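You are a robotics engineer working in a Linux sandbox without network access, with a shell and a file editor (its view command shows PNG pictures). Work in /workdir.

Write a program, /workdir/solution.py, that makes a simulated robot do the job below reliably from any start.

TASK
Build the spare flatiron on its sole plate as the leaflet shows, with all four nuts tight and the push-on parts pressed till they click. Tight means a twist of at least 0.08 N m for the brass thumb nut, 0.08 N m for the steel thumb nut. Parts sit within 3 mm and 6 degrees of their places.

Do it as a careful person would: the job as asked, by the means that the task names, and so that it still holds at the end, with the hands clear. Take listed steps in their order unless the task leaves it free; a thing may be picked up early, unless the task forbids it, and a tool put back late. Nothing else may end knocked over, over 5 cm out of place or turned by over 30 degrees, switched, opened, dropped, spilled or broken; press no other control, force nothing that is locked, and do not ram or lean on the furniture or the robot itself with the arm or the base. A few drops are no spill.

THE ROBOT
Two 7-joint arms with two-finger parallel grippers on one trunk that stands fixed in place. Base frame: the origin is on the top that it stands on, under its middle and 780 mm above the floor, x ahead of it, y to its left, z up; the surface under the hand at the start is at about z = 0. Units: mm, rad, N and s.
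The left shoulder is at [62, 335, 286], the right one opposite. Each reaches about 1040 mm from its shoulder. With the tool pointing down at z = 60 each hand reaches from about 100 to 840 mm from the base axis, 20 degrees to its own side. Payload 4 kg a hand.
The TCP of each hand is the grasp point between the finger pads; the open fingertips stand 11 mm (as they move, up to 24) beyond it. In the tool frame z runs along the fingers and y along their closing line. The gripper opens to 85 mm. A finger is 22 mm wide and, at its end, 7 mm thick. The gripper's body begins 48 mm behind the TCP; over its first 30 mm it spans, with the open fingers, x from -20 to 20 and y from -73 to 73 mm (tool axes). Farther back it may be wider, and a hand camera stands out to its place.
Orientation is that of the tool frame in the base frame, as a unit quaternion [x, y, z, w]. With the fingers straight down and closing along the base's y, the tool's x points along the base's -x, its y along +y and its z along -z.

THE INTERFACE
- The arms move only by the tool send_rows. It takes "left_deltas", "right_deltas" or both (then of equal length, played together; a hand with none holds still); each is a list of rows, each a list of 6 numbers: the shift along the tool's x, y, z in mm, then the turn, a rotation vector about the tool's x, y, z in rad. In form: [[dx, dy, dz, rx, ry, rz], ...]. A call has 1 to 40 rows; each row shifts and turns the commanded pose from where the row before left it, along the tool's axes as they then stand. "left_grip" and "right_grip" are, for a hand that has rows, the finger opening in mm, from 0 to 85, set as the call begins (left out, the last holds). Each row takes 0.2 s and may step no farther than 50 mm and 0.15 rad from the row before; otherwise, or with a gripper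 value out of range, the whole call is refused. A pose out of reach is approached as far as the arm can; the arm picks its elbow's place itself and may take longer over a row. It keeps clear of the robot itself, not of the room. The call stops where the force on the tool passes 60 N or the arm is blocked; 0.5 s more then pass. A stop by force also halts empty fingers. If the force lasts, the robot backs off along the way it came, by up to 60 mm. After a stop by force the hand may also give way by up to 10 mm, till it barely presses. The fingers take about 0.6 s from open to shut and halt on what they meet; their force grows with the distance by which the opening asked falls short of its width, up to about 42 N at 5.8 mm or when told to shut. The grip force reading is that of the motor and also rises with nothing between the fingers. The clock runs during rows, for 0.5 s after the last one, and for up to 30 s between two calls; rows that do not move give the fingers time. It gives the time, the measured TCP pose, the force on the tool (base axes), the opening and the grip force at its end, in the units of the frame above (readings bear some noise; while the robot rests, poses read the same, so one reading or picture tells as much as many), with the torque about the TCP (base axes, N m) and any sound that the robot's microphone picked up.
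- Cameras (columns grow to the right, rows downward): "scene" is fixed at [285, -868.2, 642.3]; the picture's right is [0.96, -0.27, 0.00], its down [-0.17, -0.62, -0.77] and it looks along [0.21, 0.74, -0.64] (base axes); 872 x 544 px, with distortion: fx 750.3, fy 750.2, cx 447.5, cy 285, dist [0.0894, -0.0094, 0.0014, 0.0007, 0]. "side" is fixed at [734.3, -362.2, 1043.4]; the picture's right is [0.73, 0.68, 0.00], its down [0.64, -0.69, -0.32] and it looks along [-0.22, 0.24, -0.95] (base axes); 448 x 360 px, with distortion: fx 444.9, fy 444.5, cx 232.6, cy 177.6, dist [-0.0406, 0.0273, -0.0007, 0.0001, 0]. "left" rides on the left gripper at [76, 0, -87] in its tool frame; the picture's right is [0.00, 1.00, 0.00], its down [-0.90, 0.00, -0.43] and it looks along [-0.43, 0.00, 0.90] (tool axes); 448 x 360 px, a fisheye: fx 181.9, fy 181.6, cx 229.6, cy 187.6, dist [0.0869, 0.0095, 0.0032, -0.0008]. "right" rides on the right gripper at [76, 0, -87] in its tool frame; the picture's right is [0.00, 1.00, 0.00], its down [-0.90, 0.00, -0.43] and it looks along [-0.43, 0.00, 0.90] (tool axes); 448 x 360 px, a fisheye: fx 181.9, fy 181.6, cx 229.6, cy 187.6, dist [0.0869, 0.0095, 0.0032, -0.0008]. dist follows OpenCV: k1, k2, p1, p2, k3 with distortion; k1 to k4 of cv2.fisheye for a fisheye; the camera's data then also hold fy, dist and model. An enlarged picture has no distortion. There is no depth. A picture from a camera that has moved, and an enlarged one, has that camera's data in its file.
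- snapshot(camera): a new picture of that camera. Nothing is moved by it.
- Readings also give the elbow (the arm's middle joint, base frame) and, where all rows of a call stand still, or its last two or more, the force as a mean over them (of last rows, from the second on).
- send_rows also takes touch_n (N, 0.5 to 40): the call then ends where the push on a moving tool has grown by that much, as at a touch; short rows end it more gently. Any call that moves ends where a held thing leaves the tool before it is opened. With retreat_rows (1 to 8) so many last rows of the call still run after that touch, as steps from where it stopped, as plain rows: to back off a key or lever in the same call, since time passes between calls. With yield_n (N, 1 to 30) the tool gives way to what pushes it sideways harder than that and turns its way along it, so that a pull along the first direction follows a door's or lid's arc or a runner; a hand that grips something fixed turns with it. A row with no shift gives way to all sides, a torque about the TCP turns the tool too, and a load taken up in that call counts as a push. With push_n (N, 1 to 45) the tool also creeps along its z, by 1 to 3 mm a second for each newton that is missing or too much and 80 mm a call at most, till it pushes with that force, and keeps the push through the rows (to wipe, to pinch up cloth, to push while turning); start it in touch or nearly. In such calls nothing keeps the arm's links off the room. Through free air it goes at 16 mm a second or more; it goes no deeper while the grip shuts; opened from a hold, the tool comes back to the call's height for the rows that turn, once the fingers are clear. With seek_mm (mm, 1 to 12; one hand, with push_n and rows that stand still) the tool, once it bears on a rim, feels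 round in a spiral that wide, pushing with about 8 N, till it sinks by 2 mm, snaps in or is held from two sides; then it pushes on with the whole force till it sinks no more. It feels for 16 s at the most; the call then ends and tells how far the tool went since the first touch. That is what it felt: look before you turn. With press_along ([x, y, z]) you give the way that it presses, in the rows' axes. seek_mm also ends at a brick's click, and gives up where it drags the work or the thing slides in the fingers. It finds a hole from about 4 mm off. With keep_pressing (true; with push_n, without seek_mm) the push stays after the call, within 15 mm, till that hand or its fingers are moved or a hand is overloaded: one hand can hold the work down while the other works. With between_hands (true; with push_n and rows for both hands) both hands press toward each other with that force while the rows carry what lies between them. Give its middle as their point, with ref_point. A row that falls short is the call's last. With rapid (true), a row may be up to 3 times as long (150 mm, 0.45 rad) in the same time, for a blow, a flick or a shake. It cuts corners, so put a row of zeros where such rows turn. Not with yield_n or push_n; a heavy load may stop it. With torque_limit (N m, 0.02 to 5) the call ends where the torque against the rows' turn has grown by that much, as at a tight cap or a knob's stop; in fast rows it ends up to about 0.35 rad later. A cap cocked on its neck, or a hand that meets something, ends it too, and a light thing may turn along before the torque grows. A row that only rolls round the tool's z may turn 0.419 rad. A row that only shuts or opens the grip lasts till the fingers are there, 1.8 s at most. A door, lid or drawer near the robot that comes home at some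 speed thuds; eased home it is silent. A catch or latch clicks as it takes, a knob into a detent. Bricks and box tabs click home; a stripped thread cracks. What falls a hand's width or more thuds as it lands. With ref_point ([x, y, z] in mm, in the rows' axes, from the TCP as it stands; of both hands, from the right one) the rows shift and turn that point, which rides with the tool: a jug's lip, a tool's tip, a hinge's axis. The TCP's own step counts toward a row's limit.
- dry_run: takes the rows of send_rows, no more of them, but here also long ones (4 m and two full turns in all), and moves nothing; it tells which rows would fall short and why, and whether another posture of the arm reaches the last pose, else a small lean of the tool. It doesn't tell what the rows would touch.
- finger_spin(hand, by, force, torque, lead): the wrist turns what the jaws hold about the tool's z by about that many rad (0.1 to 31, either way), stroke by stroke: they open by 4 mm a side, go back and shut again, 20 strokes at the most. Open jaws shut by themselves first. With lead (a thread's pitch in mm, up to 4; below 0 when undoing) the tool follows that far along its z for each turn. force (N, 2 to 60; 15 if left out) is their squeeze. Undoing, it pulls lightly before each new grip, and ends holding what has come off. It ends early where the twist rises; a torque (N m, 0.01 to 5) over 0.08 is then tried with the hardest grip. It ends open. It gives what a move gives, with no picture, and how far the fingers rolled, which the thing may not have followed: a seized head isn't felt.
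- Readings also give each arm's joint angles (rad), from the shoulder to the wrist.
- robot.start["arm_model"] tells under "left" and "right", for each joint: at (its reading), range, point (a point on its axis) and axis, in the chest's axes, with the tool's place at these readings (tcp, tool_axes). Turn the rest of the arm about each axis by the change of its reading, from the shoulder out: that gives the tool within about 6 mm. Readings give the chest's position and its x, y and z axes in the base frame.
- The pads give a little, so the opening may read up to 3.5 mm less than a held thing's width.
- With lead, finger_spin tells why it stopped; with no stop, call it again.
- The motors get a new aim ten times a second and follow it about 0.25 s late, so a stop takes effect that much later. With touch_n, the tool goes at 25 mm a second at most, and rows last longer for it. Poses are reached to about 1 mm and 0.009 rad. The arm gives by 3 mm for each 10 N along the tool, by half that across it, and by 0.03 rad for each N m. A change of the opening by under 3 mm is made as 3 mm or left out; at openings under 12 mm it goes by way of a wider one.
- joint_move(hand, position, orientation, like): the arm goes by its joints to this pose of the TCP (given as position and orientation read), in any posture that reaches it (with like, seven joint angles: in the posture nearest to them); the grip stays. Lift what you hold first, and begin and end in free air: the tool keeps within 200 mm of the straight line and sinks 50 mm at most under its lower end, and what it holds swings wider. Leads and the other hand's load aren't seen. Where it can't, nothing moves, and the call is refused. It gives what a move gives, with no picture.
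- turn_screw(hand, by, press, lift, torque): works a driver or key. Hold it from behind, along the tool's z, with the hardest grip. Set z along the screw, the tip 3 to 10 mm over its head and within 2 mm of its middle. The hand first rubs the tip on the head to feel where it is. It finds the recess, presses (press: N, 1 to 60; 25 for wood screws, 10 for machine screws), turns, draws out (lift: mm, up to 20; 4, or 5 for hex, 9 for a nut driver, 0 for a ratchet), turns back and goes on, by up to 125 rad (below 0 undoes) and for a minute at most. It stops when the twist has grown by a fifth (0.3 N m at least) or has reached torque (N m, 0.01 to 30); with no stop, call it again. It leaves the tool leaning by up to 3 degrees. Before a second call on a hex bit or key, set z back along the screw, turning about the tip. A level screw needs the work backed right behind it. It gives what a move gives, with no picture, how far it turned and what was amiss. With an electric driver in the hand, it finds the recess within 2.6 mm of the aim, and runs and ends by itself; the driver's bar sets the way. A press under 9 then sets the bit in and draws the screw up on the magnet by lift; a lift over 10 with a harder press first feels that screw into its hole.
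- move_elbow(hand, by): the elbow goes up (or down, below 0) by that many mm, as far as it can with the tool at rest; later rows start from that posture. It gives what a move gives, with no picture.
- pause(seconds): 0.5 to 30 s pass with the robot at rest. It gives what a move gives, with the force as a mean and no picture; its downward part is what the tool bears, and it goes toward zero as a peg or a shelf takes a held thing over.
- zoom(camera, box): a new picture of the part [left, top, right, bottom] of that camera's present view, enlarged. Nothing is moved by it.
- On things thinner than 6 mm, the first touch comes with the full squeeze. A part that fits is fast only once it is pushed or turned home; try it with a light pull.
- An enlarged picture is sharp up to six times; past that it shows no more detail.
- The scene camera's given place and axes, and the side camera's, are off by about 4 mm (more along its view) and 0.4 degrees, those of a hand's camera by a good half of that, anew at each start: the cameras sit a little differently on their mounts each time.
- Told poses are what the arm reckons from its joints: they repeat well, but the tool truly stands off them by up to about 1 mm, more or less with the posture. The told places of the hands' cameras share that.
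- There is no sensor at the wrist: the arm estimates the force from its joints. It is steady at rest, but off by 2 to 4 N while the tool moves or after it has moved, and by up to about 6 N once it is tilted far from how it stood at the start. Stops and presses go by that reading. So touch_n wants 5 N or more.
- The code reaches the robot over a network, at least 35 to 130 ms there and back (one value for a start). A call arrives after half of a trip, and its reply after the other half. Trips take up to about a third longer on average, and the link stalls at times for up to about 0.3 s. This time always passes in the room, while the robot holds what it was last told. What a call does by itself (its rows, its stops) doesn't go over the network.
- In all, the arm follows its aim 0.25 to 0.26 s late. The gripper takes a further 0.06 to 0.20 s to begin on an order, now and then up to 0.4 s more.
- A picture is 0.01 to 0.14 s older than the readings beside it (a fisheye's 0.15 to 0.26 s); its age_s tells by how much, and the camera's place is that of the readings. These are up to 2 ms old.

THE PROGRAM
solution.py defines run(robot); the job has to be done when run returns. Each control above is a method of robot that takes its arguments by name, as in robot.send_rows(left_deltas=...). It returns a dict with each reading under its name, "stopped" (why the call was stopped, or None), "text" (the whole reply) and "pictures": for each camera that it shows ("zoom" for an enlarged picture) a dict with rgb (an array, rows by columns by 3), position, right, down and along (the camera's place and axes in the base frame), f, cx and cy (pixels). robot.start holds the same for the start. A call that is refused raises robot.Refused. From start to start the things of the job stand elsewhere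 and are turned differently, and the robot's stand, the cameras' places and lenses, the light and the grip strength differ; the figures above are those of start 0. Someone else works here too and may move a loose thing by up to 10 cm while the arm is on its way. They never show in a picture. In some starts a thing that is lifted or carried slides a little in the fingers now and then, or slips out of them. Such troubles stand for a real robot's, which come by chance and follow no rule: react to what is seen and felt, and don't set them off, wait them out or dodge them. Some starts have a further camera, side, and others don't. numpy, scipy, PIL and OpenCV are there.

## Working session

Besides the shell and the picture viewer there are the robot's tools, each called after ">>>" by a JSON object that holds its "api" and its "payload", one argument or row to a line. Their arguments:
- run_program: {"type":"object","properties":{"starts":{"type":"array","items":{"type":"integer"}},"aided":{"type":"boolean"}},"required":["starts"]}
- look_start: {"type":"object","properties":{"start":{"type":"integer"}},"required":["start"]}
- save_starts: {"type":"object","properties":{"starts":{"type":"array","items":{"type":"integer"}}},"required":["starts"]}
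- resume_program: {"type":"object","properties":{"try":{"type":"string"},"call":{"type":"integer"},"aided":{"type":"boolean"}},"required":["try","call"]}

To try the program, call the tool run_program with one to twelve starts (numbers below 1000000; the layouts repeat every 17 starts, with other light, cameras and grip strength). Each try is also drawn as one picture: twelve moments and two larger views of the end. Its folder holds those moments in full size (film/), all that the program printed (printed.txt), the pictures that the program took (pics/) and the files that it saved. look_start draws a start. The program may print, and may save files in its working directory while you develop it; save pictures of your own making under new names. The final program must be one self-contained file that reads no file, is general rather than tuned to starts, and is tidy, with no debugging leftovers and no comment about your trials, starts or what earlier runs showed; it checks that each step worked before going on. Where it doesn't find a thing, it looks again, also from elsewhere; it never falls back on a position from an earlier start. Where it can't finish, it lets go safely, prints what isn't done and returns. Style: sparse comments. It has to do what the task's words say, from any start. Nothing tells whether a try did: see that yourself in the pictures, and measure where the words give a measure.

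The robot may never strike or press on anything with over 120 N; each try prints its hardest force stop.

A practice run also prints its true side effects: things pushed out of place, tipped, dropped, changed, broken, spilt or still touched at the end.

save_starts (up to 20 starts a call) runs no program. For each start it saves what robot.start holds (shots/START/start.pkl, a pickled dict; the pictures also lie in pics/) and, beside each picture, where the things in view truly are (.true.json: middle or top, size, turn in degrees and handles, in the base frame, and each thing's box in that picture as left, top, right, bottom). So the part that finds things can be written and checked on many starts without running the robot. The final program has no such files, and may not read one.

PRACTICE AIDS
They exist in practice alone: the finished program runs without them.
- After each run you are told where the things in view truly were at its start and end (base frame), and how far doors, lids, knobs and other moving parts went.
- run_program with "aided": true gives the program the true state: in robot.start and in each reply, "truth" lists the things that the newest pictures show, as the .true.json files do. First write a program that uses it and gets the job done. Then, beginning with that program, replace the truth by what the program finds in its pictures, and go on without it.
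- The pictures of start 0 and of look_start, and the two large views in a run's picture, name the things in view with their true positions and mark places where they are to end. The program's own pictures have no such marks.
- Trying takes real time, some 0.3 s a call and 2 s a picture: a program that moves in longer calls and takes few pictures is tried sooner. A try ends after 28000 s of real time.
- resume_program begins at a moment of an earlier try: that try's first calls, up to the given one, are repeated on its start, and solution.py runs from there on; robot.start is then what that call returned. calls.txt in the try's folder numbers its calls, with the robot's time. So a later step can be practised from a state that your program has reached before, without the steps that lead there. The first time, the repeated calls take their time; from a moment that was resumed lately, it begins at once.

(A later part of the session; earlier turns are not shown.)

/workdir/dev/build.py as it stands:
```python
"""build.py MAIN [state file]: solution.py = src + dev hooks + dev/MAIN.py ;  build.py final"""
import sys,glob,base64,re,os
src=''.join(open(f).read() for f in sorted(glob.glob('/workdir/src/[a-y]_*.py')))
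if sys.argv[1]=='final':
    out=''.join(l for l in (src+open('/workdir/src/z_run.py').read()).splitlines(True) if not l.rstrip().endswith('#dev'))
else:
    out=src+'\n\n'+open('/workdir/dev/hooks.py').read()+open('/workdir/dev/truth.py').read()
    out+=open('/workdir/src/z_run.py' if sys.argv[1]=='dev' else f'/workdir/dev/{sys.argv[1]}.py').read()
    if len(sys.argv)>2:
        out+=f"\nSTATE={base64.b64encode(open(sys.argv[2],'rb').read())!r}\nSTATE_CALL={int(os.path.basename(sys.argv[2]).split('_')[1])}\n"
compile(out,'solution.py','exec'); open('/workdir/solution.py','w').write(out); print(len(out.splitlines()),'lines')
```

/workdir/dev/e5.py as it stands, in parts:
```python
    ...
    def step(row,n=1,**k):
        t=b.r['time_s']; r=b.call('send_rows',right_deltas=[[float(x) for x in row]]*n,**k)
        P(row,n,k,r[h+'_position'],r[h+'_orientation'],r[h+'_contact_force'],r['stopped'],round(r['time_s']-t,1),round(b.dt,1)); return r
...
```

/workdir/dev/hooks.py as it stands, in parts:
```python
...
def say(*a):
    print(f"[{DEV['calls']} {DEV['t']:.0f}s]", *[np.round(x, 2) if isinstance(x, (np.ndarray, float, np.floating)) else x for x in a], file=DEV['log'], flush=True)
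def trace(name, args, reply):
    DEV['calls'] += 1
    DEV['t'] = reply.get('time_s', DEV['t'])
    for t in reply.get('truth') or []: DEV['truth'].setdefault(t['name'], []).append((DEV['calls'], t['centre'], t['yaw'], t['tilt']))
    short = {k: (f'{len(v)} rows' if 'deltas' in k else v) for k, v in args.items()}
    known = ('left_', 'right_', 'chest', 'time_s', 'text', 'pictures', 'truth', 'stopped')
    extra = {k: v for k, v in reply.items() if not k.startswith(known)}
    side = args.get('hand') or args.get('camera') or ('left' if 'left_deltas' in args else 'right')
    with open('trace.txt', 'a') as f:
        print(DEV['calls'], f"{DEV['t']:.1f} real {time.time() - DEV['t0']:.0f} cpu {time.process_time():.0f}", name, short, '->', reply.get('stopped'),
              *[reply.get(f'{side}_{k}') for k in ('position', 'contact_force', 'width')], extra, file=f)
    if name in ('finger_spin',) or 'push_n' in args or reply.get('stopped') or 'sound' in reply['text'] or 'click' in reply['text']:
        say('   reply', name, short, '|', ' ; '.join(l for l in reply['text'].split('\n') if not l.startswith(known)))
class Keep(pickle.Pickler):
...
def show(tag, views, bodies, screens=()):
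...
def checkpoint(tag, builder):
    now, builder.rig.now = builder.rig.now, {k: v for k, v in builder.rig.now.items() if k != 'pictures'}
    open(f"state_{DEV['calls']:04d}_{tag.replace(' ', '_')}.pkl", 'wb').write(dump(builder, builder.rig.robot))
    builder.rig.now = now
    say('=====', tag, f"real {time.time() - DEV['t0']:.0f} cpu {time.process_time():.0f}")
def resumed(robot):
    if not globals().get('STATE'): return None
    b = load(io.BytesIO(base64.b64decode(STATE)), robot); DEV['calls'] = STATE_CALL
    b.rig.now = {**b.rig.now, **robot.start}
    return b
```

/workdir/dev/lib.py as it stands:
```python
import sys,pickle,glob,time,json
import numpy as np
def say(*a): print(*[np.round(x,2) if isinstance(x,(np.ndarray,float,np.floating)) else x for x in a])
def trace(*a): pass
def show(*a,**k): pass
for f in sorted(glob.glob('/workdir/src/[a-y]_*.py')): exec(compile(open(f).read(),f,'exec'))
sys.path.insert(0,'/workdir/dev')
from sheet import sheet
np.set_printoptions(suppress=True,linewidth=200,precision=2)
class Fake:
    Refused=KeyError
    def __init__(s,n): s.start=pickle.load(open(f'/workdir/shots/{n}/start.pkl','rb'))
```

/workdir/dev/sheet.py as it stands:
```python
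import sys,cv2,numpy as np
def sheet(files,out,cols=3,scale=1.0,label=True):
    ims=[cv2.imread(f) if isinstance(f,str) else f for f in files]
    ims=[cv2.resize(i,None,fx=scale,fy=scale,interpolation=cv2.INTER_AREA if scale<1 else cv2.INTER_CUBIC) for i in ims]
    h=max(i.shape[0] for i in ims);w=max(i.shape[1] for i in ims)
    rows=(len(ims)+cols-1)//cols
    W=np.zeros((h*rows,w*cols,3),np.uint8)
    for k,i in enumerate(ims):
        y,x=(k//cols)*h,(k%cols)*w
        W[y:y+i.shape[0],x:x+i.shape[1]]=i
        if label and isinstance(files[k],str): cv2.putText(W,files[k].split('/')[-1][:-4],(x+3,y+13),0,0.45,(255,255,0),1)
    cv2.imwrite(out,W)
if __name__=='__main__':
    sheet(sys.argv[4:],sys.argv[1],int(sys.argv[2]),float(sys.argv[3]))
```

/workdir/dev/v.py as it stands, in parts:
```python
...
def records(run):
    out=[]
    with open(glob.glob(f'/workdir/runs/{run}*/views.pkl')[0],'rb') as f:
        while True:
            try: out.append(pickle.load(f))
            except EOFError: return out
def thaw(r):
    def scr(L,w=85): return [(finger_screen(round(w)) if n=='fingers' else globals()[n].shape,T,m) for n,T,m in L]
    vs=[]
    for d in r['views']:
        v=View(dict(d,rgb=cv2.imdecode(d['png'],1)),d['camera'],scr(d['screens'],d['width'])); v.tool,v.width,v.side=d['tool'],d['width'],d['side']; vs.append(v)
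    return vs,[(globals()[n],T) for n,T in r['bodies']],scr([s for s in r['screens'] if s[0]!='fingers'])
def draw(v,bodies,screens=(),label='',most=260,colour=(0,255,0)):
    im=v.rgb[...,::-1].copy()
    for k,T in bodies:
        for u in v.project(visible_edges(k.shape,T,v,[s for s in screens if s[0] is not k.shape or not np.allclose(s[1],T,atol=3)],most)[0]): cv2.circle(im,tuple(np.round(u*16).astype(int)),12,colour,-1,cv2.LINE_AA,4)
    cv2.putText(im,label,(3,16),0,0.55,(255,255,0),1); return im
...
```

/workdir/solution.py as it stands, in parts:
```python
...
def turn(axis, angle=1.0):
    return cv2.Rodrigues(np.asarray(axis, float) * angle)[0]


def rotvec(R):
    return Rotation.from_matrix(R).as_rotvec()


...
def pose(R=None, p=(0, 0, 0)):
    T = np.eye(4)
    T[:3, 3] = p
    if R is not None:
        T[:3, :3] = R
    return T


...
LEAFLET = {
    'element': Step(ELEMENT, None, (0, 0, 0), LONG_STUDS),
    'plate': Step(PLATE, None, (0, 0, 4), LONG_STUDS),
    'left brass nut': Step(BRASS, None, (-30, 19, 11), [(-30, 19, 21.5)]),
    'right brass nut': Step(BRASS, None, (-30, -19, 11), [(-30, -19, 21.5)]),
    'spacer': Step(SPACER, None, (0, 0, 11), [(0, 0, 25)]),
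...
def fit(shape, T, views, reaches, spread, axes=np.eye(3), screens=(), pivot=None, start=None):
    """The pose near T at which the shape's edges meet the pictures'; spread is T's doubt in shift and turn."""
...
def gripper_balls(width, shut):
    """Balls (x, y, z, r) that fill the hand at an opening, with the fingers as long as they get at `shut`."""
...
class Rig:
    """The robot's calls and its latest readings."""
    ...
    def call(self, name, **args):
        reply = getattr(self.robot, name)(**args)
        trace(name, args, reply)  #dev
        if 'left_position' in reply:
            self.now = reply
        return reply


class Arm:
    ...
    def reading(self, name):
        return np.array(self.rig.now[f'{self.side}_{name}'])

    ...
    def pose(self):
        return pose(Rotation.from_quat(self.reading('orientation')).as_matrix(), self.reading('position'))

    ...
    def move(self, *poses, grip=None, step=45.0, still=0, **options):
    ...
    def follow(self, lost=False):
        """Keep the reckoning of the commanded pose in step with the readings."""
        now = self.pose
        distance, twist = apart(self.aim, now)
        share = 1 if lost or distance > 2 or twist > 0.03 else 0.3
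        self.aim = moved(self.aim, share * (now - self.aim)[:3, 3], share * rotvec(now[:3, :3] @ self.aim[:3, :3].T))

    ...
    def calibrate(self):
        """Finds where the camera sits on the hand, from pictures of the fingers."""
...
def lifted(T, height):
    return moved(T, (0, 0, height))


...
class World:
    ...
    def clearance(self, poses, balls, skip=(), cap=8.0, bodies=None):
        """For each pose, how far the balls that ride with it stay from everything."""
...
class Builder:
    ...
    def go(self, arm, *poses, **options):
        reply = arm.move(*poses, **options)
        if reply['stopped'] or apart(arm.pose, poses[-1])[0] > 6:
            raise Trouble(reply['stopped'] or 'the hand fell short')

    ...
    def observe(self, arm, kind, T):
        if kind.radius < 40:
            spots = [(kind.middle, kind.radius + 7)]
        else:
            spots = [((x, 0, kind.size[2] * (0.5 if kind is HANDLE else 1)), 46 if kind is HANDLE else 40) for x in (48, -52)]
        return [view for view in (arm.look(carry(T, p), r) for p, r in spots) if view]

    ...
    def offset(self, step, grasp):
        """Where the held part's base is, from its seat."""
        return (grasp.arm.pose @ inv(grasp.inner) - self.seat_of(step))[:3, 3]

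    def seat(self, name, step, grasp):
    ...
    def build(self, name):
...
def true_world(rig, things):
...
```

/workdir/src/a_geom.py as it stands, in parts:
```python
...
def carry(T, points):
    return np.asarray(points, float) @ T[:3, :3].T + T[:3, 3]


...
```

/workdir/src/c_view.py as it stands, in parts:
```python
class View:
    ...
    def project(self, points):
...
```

View /workdir/runs/009_start0/film.png

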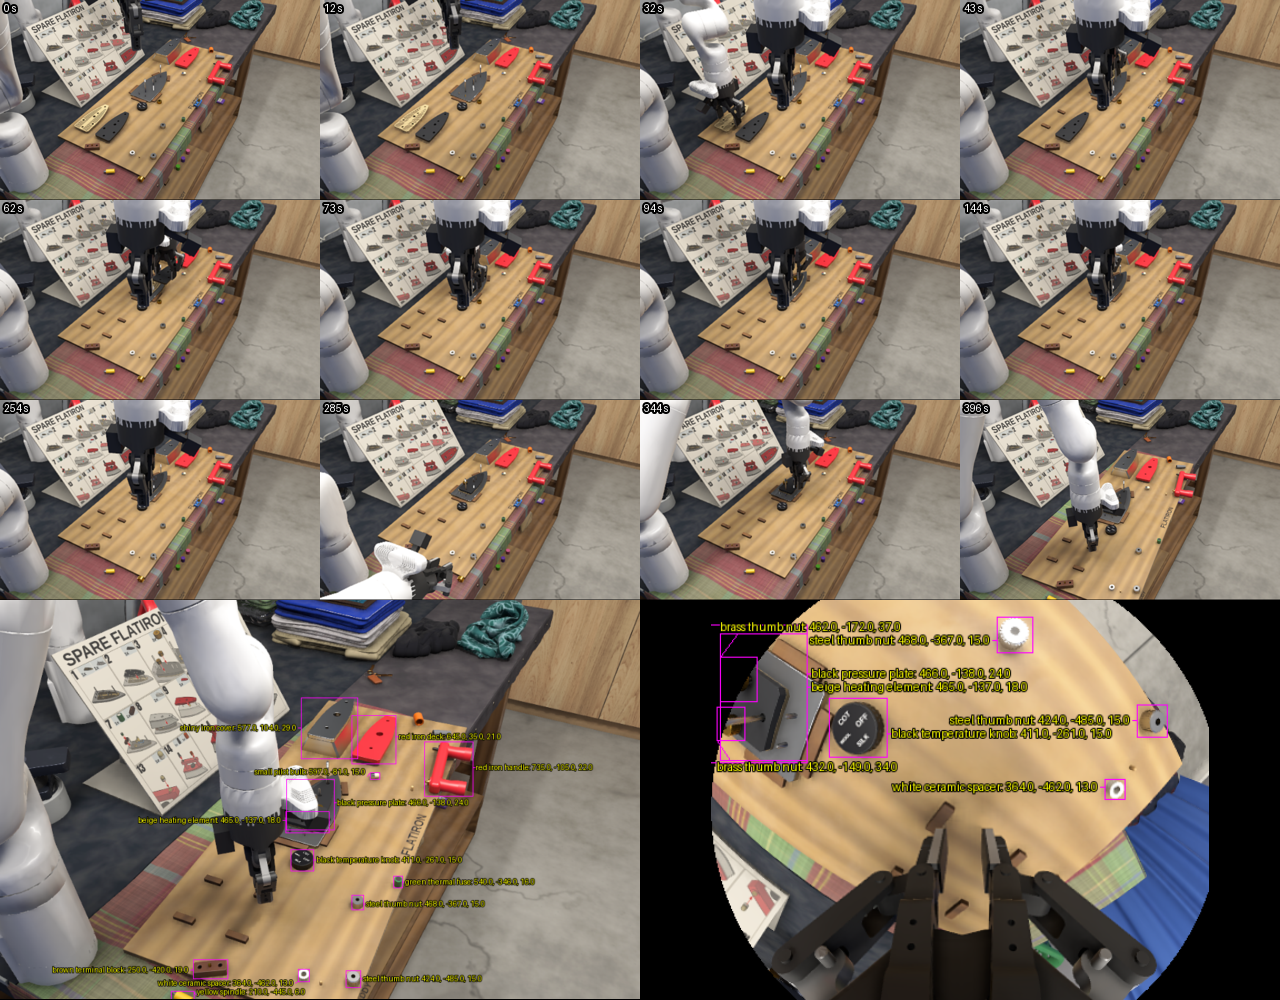

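```bash
cd /workdir && sed -n '43p;69p;88,97p;156,163p' runs/009_start0/trace.txt | cut -c1-400; cat runs/009_start0/calls.txt | sed -n '90,96p' | cut -c1-300; python3 dev/v.py 009 5 0.8 "[8,9,10,11,12,17,19,20,21]"
```

```text
43 47.4 real 56 cpu 2 send_rows {'left_deltas': '17 rows', 'touch_n': 6} -> stopped in row 17 (left hand): the force on the tool changed by as much as was asked; the commanded pose now lies on the row's line, as far along as the tool got [462.0, -41.3, 37.5] [-0.2, 0.0, 1.4] 56.0 {"left joints allow a turn about the tool's z of": [2.094, -5.411]}
69 72.1 real 92 cpu 3 send_rows {'left_deltas': '16 rows', 'touch_n': 6} -> stopped in row 16 (left hand): the force on the tool changed by as much as was asked; the commanded pose now lies on the row's line, as far along as the tool got [460.7, -41.2, 40.7] [-0.2, -1.5, -1.5] 56.0 {"left joints allow a turn about the tool's z of": [2.094, -5.411]}
88 97.2 real 120 cpu 4 send_rows {'left_deltas': '5 rows'} -> None [442.3, -31.4, 71.5] [-0.8, -0.9, -0.1] 16.0 {"left joints allow a turn about the tool's z of": [5.934, -1.745]}
89 97.2 real 120 cpu 4 zoom {'camera': 'left', 'box': [209, 199, 253, 243]} -> None None None None {'9.19 times; it has an f, cx and cy of its own': ''}
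90 98.3 real 121 cpu 4 send_rows {'left_deltas': '2 rows'} -> None [443.4, -31.4, 67.0] [0.8, -1.2, -0.1] 16.0 {"left joints allow a turn about the tool's z of": [5.934, -1.745]}
91 99.8 real 125 cpu 4 send_rows {'left_deltas': '5 rows', 'touch_n': 6} -> stopped in row 5 (left hand): the force on the tool changed by as much as was asked; the commanded pose now lies on the row's line, as far along as the tool got [443.1, -31.1, 57.6] [0.0, -0.3, 1.8] 16.0 {"left joints allow a turn about the tool's z of": [5.934, -1.745]}
92 143.7 real 242 cpu 4 finger_spin {'hand': 'left', 'by': 9.0, 'lead': 1.0, 'torque': 0.12} -> None [442.2, -33.8, 60.1] [1.3, -0.3, 0.4] 24.1 {'fingers rolled': 9.006, 'strokes': 6}
93 178.5 real 324 cpu 4 finger_spin {'hand': 'left', 'by': 9.0, 'lead': 1.0, 'torque': 0.12} -> None [443.1, -34.5, 59.3] [-0.2, 0.9, 0.7] 22.7 {'fingers rolled': 9.006, 'strokes': 4}
94 241.4 real 525 cpu 4 finger_spin {'hand': 'left', 'by': 9.0, 'lead': 1.0, 'torque': 0.12} -> None [440.8, -24.3, 57.9] [-0.2, -1.1, 0.5] 65.2 {'fingers rolled': 7.103, 'strokes': 5}
95 242.7 real 527 cpu 4 send_rows {'left_deltas': '2 rows', 'left_grip': 26.0} -> None [440.8, -24.3, 57.9] [-0.2, -1.1, 0.8] 26.0 {"left joints allow a turn about the tool's z of": [0.524, -6.283]}
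96 244.1 real 528 cpu 4 send_rows {'left_deltas': '4 rows'} -> None [440.7, -25.0, 88.2] [0.8, -1.2, -0.5] 26.0 {"left joints allow a turn about the tool's z of": [0.524, -6.283]}
97 244.1 real 528 cpu 4 zoom {'camera': 'left', 'box': [213, 182, 250, 219]} -> None None None None {'9.19 times; it has an f, cx and cy of its own': ''}
156 347.1 real 644 cpu 6 send_rows {'right_deltas': '5 rows'} -> None [469.2, -59.1, 72.8] [-0.8, 3.0, -0.1] 14.8 {"right joints allow a turn about the tool's z of": [3.665, -4.189]}
157 347.1 real 645 cpu 6 zoom {'camera': 'right', 'box': [206, 195, 250, 239]} -> None None None None {'9.19 times; it has an f, cx and cy of its own': ''}
158 348.2 real 647 cpu 7 send_rows {'right_deltas': '2 rows'} -> None [469.4, -59.4, 67.0] [-1.2, 2.4, 1.0] 14.8 {"right joints allow a turn about the tool's z of": [3.665, -4.189]}
159 349.8 real 653 cpu 7 send_rows {'right_deltas': '5 rows', 'touch_n': 6} -> stopped in row 5 (right hand): the force on the tool changed by as much as was asked; the commanded pose now lies on the row's line, as far along as the tool got [470.1, -58.9, 57.2] [0.0, 1.5, -0.1] 14.8 {"right joints allow a turn about the tool's z of": [3.665, -4.189]}
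160 388.6 real 762 cpu 7 finger_spin {'hand': 'right', 'by': 9.0, 'lead': 1.0, 'torque': 0.12} -> the grip shut on nothing [469.5, -68.6, 65.5] [0.2, 1.2, -0.1] 0.0 {'fingers rolled': 3.316, 'strokes': 2}
161 389.8 real 766 cpu 7 send_rows {'right_deltas': '2 rows', 'right_grip': 26.0} -> None [469.7, -69.4, 65.0] [1.2, 1.7, -0.9] 26.0 {"right joints allow a turn about the tool's z of": [3.491, -4.363]}
162 391.2 real 767 cpu 7 send_rows {'right_deltas': '4 rows'} -> None [469.5, -68.4, 95.1] [-1.4, 0.5, -1.3] 26.0 {"right joints allow a turn about the tool's z of": [3.491, -4.363]}
163 391.2 real 768 cpu 7 zoom {'camera': 'right', 'box': [210, 180, 246, 217]} -> None None None None {'9.19 times; it has an f, cx and cy of its own': ''}
90 98.3 s send_rows
91 99.8 s send_rows
92 143.7 s finger_spin
93 178.5 s finger_spin
94 241.4 s finger_spin
95 242.7 s send_rows
96 244.1 s send_rows
13
```

View /workdir/pics/s.png

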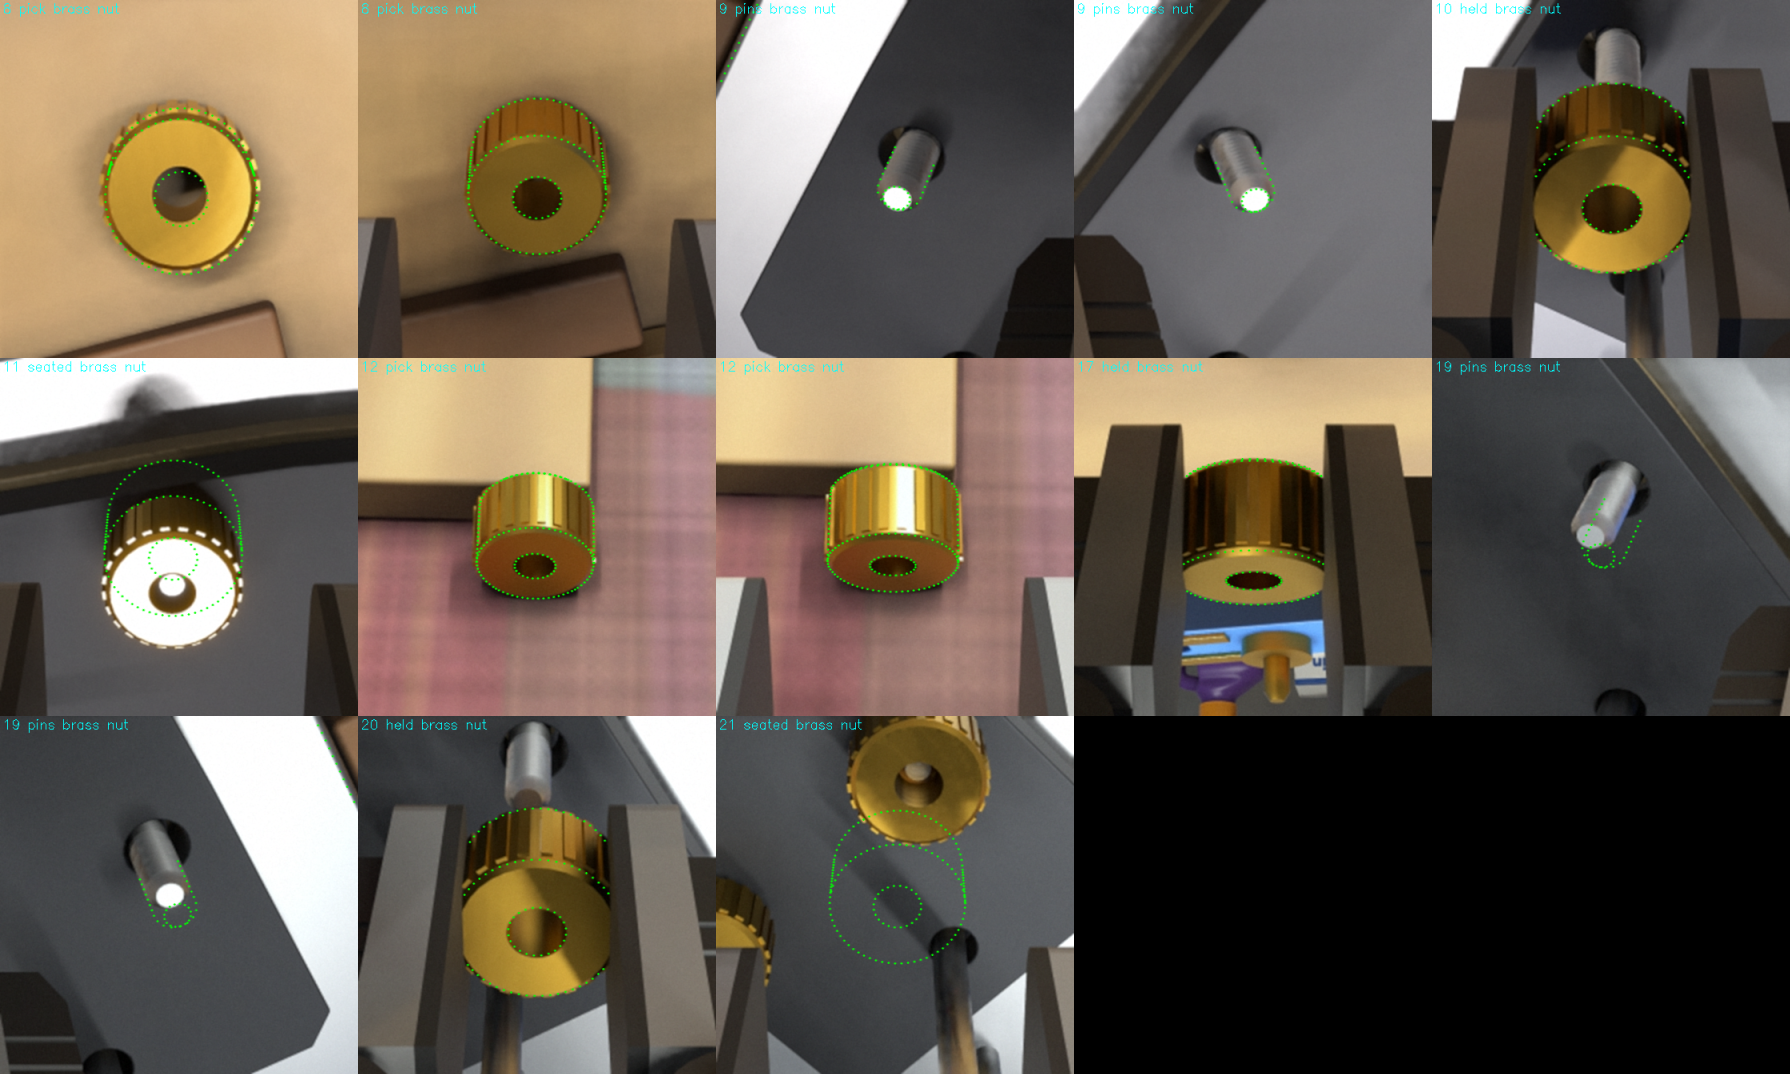

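```bash
cd /workdir
cat > dev/x1.py <<'EOF'
def experiment(B, step, grasp, home):
    arm, kind = grasp.arm, step.kind
    along = [*map(float, arm.aim[:3, :3].T @ -Z)]
    extra = {} if along[2] > 0.999 else dict(press_along=along)
    if B.offset(step, grasp)[2] > step.rise - 3 and step.rise > 3:
        arm.move(still=2, push_n=8, seek_mm=2.5, **extra)
        say('seek', B.offset(step, grasp), arm.reading('contact_force'))
    if kind.fit == 'push':
        for n in (15, 30, 45):
            r = arm.move(still=4, push_n=n, **extra)
            say('push', n, B.offset(step, grasp), arm.reading('contact_force'), arm.width)
            if 'click' in r['text']: break
    if kind.fit == 'screw':
        hub = lifted(home, 1.0) @ grasp.inner
        balls = gripper_balls(grasp.opening - 2, grasp.hold.width)
        angles = np.arange(-25, 26) / 10
        poses = np.array([hub @ pose(turn(Z, a)) for a in angles])
        free = B.world.clearance(poses, balls, [grasp.body])
        q = arm.reading('joint angles')[6]
        say('free', free[::2], q, B.rig.now[f"{arm.side} joints allow a turn about the tool's z of"])
        up, down = B.rig.now[f"{arm.side} joints allow a turn about the tool's z of"]
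        bad = angles[(free < min(free[25], 1.5) - 0.01) | (angles > up - 0.3) | (angles < down + 0.3)]
        lo, hi = max([-1.3, *bad[bad < 0] + 0.1]), min([1.3, *bad[bad > 0] - 0.1])
        say('range', lo, hi)
        at, total = 0, 0
        def roll(a, rate, **k):
            n = int(np.ceil(abs(a) / rate))
            r = B.rig.call('send_rows', **{f'{arm.side}_deltas': [[0.0] * 6] + [[0, 0, 0, 0, 0, a / n]] * n}, **k)
            arm.follow(True)
            return r
        for k in range(30):
            r = roll(hi - at, 0.3, torque_limit=0.06, **{f'{arm.side}_grip': 0})
            now = rotvec(hub[:3, :3].T @ arm.pose[:3, :3])[2]; total += now - at; at = now
            say('stroke', k, total, B.offset(step, grasp), arm.reading('contact_force'), arm.reading('wrist_torque'), arm.width)
            if r['stopped']:
                for j in range(3):
                    if at > hi - 0.3: break
                    r = roll(min(hi - at, 0.8), 0.04, torque_limit=0.05)
                    now = rotvec(hub[:3, :3].T @ arm.pose[:3, :3])[2]; total += now - at; at = now
                    say('slow', total, arm.reading('contact_force'), arm.reading('wrist_torque'))
                if abs(arm.reading('wrist_torque')[2]) > 0.12: break
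            roll(lo - at, 0.41, **{f'{arm.side}_grip': grasp.opening - 2}); at = lo
            if k == 1: arm.move(hub @ pose(turn(Z, lo)))
            if k % 3 == 1:
                views = B.observe(arm, kind, home)
                T = fit(kind.shape, lifted(home, 2), views, (3, 2, 1.5, 1, 0.7, 0.5), [0.2, 0.2, 3, 1e-3, 1e-3, 1e-3])
                say('height', (T - home)[:3, 3], arm.reading('wrist_torque')); show('spin', views, [(grasp.body, T)])
def run(robot):
    B = resumed(robot)
    if B is None:
        rig = Rig(robot)
        B = true_world(rig, robot.start['truth'])
        for arm in rig.arms: arm.calibrate()
    for name in list(LEAFLET)[:3]:
        if name in B.built: continue
        checkpoint(name, B)
        try: B.build(name)
        except Exception:
            say(traceback.format_exc()); print(traceback.format_exc()); break
    checkpoint('end', B)
EOF
sed -i "s/'|', ' ; '.join/'|', (reply.get('stopped') or '')[:90], '|', ' ; '.join/; s/if not l.startswith(known)))/if not l.startswith(known) and 'joints allow' not in l))/" dev/hooks.py
ls runs/009_start0/*.pkl; python3 dev/build.py x1 runs/009_start0/state_0073_left_brass_nut.pkl
```

```text
runs/009_start0/state_0018_element.pkl
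runs/009_start0/state_0047_plate.pkl
runs/009_start0/state_0073_left_brass_nut.pkl
runs/009_start0/state_0097_right_brass_nut.pkl
runs/009_start0/state_0163_spacer.pkl
runs/009_start0/state_0168_end.pkl
runs/009_start0/views.pkl
1451 lines
```

>>> {"api": "resume_program", "payload": {
  "try": "009_start0",
  "call": 73,
  "aided": true
}}

```text
start 0: the program ran to its end; ended at 117 s after 25 calls; force stops 0; side effects: none; picture: runs/010_start0/film.png
truly, at the start (base frame, mm): beige heating element middle [244.0, -152.0, 18.0], turned 45.0 degrees; black pressure plate middle [304.0, -212.0, 20.0], turned 45.0 degrees; white ceramic spacer middle [337.0, -335.0, 13.0], turned 78.0 degrees; blue thermostat middle [603.0, -173.0, 18.0], turned -135.0 degrees; brown terminal block middle [228.0, -281.0, 19.0], turned 79.0 degrees; shiny iron cover middle [618.0, 200.0, 29.0], turned 45.0 degrees; red iron deck middle [677.0, 125.0, 21.0], turned 45.0 degrees; brass thumb nut middle [342.0, -425.0, 7.0], turned -43.0 degrees; brass thumb nut middle [473.0, -131.0, 14.0], turned -100.0 degrees; yellow spindle middle [264.0, -375.0, 6.0], turned 78.0 degrees; green thermal fuse middle [525.0, -243.0, 16.0], turned -163.0 degrees; steel thumb nut middle [392.0, -366.0, 15.0], turned 103.0 degrees; steel thumb nut middle [452.0, -254.0, 15.0], turned 120.0 degrees; black temperature knob middle [408.0, -141.0, 15.0], turned -61.0 degrees; red iron handle middle [749.0, -26.0, 22.0], turned -129.0 degrees; small pilot bulb middle [616.0, 16.0, 15.0], turned -102.0 degrees
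truly, at the end (base frame, mm): beige heating element middle [479.0, -23.0, 18.0], turned 45.0 degrees; black pressure plate middle [478.0, -23.0, 24.0], turned 45.0 degrees; white ceramic spacer middle [337.0, -335.0, 13.0], turned 78.0 degrees; blue thermostat middle [603.0, -173.0, 18.0], turned -135.0 degrees; brown terminal block middle [228.0, -281.0, 19.0], turned 79.0 degrees; shiny iron cover middle [618.0, 200.0, 29.0], turned 45.0 degrees; red iron deck middle [677.0, 125.0, 21.0], turned 45.0 degrees; brass thumb nut middle [342.0, -425.0, 7.0], turned -43.0 degrees; brass thumb nut middle [444.0, -31.0, 37.0], turned -140.0 degrees; yellow spindle middle [264.0, -375.0, 6.0], turned 78.0 degrees; green thermal fuse middle [525.0, -243.0, 16.0], turned -163.0 degrees; steel thumb nut middle [392.0, -366.0, 15.0], turned 103.0 degrees; steel thumb nut middle [452.0, -254.0, 15.0], turned 120.0 degrees; black temperature knob middle [408.0, -141.0, 15.0], turned -61.0 degrees; red iron handle middle [749.0, -26.0, 22.0], turned -129.0 degrees; small pilot bulb middle [615.0, 14.0, 15.0], turned -114.0 degrees
```

```bash
cd /workdir && cut -c1-330 runs/010_start0/log.txt; tail -9 runs/010_start0/trace.txt | cut -c1-420
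```

```text
[73 0s] ===== left brass nut real 112 cpu 1
[79 84s] measure brass nut [-0.45  0.68 -2.03] [ 0.    0.19 -0.02] [0.69]
[79 84s]    views #0 pick brass nut
[79 84s] plan left brass nut True left tool [ 0. -0. -1.] inner [ 1.53  1.29 27.78] goal [ 0.  1.  0. -0.  0. -1.]
[82 88s] grip 16.0 42.2 [ 0.6 -0.1 -0.5] [-0.31  0.23  0.45]
[87 96s] pins [ 0.08 -0.45 -0.37] [-0.  0. -0.] 0.8
[87 96s]    views #1 pins brass nut
[89 98s] held [-0.36  0.08 -0.29] [-0.01 -0.65 -0.  ] 0.79 16.0
[89 98s] held [ 0.56  0.04 -1.65] [ 0.22 -1.04  0.2 ] 0.83 16.0
[89 98s]    views #2 held brass nut
[90 99s] over [-0.18 -0.1  13.47] [-0.7  0.8 -0.5]
[91 100s]    reply send_rows {'left_deltas': '5 rows', 'touch_n': 6} | stopped in row 4 (left hand): the force on the tool changed by as much as was asked; the c | 
[91 100s] touch [ 0.12 -0.4   6.77] [-0.3 -1.   0.2]
[91 100s] free [ 4.06  4.05  4.05  3.07 -1.16 -2.22 -2.5  -0.28  3.75  4.06  4.07  4.1   4.13  4.12  4.09  4.07  4.05  4.05  4.05  1.79 -1.98 -1.5  -2.38  0.86  4.05  4.06] -1.9 [6.109, -1.571]
[91 100s] range -1.0 1.3
[92 102s]    reply send_rows {'left_deltas': '6 rows', 'torque_limit': 0.06, 'left_grip': 0} | stopped in row 5 (left hand): the torque grew by the amount asked; the commanded pose is n | 
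[92 102s] stroke 0 0.76 [-1.34  1.02  7.27] [ 0.4 -0.7 -0.5] [0.03 0.08 0.22] 15.7
[93 106s] slow 1.3 [-1.7 -1.3  0.7] [ 0.19 -0.19  0.12]
[95 114s]    reply send_rows {'left_deltas': '9 rows', 'torque_limit': 0.06, 'left_grip': 0} | stopped in row 9 (left hand): the torque grew by the amount asked; the commanded pose is n | 
[95 114s] stroke 1 3.56 [-0.27  1.54  6.67] [ 0.8 -1.4  1.4] [0.11 0.08 0.16] 14.8
[98 117s] seated [-0.04  1.82  3.61] [ -0.01  -0.09 -71.81] 0.68
[98 117s]    views #3 seated brass nut
[98 117s] ===== end real 203 cpu 2
90 99.0 real 146 cpu 1 send_rows {'left_deltas': '2 rows'} -> None [442.4, -31.3, 67.3] [-0.7, 0.8, -0.5] 16.0 {"left joints allow a turn about the tool's z of": [6.109, -1.571]}
91 100.4 real 151 cpu 2 send_rows {'left_deltas': '5 rows', 'touch_n': 6} -> stopped in row 4 (left hand): the force on the tool changed by as much as was asked; the commanded pose now lies on the row's line, as far along as the tool got [442.7, -31.6, 60.6] [-0.3, -1.0, 0.2] 16.0 {"left joints allow a turn about the tool's z of": [6.109, -1.571]}
92 102.5 real 160 cpu 2 send_rows {'left_deltas': '6 rows', 'torque_limit': 0.06, 'left_grip': 0} -> stopped in row 5 (left hand): the torque grew by the amount asked; the commanded pose is now the measured one [442.8, -30.8, 61.1] [0.4, -0.7, -0.5] 15.7 {"left joints allow a turn about the tool's z of": [5.411, -2.269]}
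93 106.1 real 176 cpu 2 send_rows {'left_deltas': '15 rows', 'torque_limit': 0.05} -> None [443.3, -31.0, 61.1] [-1.7, -1.3, 0.7] 15.7 {"left joints allow a turn about the tool's z of": [4.887, -2.793]}
94 109.6 real 181 cpu 2 send_rows {'left_deltas': '7 rows', 'left_grip': 24} -> None [443.3, -30.0, 60.2] [0.3, -2.6, -0.3] 24.4 {"left joints allow a turn about the tool's z of": [6.283, -0.524]}
95 113.5 real 199 cpu 2 send_rows {'left_deltas': '9 rows', 'torque_limit': 0.06, 'left_grip': 0} -> stopped in row 9 (left hand): the torque grew by the amount asked; the commanded pose is now the measured one [444.3, -31.0, 60.5] [0.8, -1.4, 1.4] 14.8 {"left joints allow a turn about the tool's z of": [4.887, -2.793]}
96 115.4 real 202 cpu 2 send_rows {'left_deltas': '2 rows', 'left_grip': 26.0} -> None [443.9, -32.0, 60.4] [0.8, -0.7, 0.7] 26.0 {"left joints allow a turn about the tool's z of": [4.887, -2.793]}
97 116.8 real 203 cpu 2 send_rows {'left_deltas': '4 rows'} -> None [443.9, -31.4, 90.6] [0.5, -0.9, 0.0] 26.0 {"left joints allow a turn about the tool's z of": [4.887, -2.793]}
98 116.8 real 203 cpu 2 zoom {'camera': 'left', 'box': [212, 182, 249, 219]} -> None None None None {'9.19 times; it has an f, cx and cy of its own': ''}
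```

```bash
cd /workdir && cat > /tmp/a.py <<'EOF'
exec(open('/workdir/dev/v.py').read())
R=records('009'); ims=[]
for i,j in ((8,0),(8,1),(12,0),(17,0),(13,1),(15,1)):
    vs,b,s=thaw(R[i]); im=draw(vs[j],[],s,'')
    c=vs[j].project(carry(b[0][1],b[0][0].middle)).astype(int); 
    ims.append(cv2.resize(im[max(0,c[1]-140):c[1]+140,c[0]-140:c[0]+140],(560,560),interpolation=cv2.INTER_CUBIC))
sheet(ims,'/workdir/pics/s.png',3,1)
EOF
python3 /tmp/a.py; sed -n 1,83p dev/para.py
```

```text
import sys,pickle
import numpy as np
for f in ('a_geom','c_view'): exec(open(f'/workdir/src/{f}.py').read())
sys.path.insert(0,'/workdir/dev')
from sheet import sheet
np.set_printoptions(suppress=True,linewidth=200,precision=2)
def campose(p): return pose(np.array([p['right'],p['down'],p['along']]).T,p['position'])
a_=np.arctan2(.4307,.9025)
MOUNT=pose(np.array([[0,1,0],[-np.cos(a_),0,-np.sin(a_)],[-np.sin(a_),0,np.cos(a_)]]).T,[75.7,0,-86.8])
def draw(view,items,scale=1):
    im=cv2.resize(view.rgb[...,::-1],None,fx=scale,fy=scale,interpolation=cv2.INTER_CUBIC)
    for shape,T in items:
        P,_,_=visible_edges(shape,T,view,most=2000)
        for u in (view.project(P)+.5)*scale-.5 if len(P) else []:
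            cv2.circle(im,(int(u[0]*16),int(u[1]*16)),8,(0,255,0),-1,cv2.LINE_AA,4)
    return im
def solve(params,free,scene,reaches=(3,2,1.5,1,.7,.5,.4,.4),prior={},verbose=True):
    """scene(params) -> list of (view, camera pose, shape, T)"""
    p=dict(params); p0=dict(params)
    for reach in reaches:
        S=scene(p); obs=[]
        for v,C,sh,T in S:
            v.camera=C
            P,t,k=visible_edges(sh,T,v)
            if len(P)<3: obs.append(None); continue
            m,o,w=v.feel(P,t,reach)
            Ci=inv(C)
            obs.append((k,m@C[:3,:3],carry(Ci,P),o,w*np.maximum(0,1-(o/reach/1.2)**2)**2))
        J=[]
        for n in free:
            q=dict(p); q[n]+=1e-4; col=[]
            for (v,C,sh,T),ob in zip(scene(q),obs):
                if ob is None: continue
                try: d=np.sum((carry(inv(C)@T,sh.edges[ob[0],:3])-ob[2])*ob[1],1)/1e-4
                except IndexError: d=np.zeros(len(ob[0]))
                d[np.abs(d)>500]=0
                col.append(d)
            J.append(np.concatenate(col))
        J=np.array(J).T; o=np.concatenate([x[3] for x in obs if x]); w0=np.concatenate([x[4] for x in obs if x])
        lam=np.array([(.3/prior.get(n,5))**2*10 for n in free]); dev=np.array([p[n]-p0[n] for n in free]); d=np.zeros(len(free))
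        for it in range(4):
            w=w0/(1+((o-J@d)/(reach/3))**2)
            H=J.T@(J*w[:,None])+np.diag(lam)
            d=np.linalg.solve(H,J.T@(w*o)-lam*dev)
        for n,x in zip(free,d): p[n]+=x
    sd=np.sqrt(np.diag(np.linalg.inv(H)))*.3
    if verbose: print(' '.join(f'{n}={p[n]:.2f}({s:.2f})' for n,s in zip(free,sd)),'| rms',np.sqrt(np.sum(w0*o*o)/w0.sum()).round(3),'support',w0.mean().round(2))
    return p
def P6(p,k): return pose(turn(rad(np.array([p.get(k+n,0) for n in('a','b','c')]))),[p.get(k+n,0) for n in 'xyz'])
def six(k): return [k+n for n in 'xyzabc']
from functools import lru_cache
def tipz(w): return 11+np.sqrt(57.27**2-(w/2-5.78)**2)-np.sqrt(57.27**2-36.72**2)
@lru_cache(200)
def pads(w):
    hx,r,th,ln=10.92,4.7,6.55,37.5
    a=np.linspace(0,np.pi/2,5)
    out=np.vstack([[[-hx,-ln],[hx,-ln]],np.c_[hx-r+r*np.cos(a),-r+r*np.sin(a)],np.c_[-hx+r-r*np.sin(a),-r+r*np.cos(a)]])
    s=Shape(.7); R=np.array([[1,0,0],[0,0,-1],[0,1,0]])
    s.prism(out,-th-w/2-.15,-w/2-.15,at=pose(R,[0,0,tipz(w)])).prism(out,w/2+.15,th+w/2+.15,at=pose(R,[0,0,tipz(w)]))
    e=s.edges; z=e[:,2]-tipz(w)
    s.edges=e[~((abs(e[:,1])>w/2+th)&(z<-7))&(z>-30)]
    return s
@lru_cache(200)
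def mask(w):
    s=Shape(50)
    for k in (-1,1):
        s.prism(oblong(11,7,.1,1)+[0,k*(w/2+7)],tipz(w)-38,tipz(w)); s.prism(oblong(20,16,.1,1)+[0,k*(w/2+17)],-80,tipz(w)-37)
    return s
def mount(p,k): return pose(P6(p,k)[:3,:3]@MOUNT[:3,:3],MOUNT[:3,3]+P6(p,k)[:3,3])
def calib(L,h,sig=.6):
    V=[(View(l['pic'],None),round(l['width']/5)*5) for l in L if l['tag']=='finger' and l['h']==h]
    p={n:0 for n in six('')}
    sc=lambda p:[(v,mount(p,''),pads(w),np.eye(4)) for v,w in V]
    p=solve(p,list('xyz'),sc,(4,3,2.5,2,1.5),verbose=False)
    p=solve(p,six(''),sc,(1,.7,.5,.4,.3),dict(x=9,y=9,z=9,a=sig,b=sig,c=sig))
    return p
def load(run):
    L=pickle.load(open(f'/workdir/runs/{run}/log.pkl','rb'))
    for l in L:
        l['v']=View(l['pic'],campose(l['pic']))
        if l['h']!='scene':
            l['tool']=campose(l['pic'])@inv(MOUNT); l['v'].screens=[(mask(round(l['width'])),l['tool'],1.5)]
    return L
```

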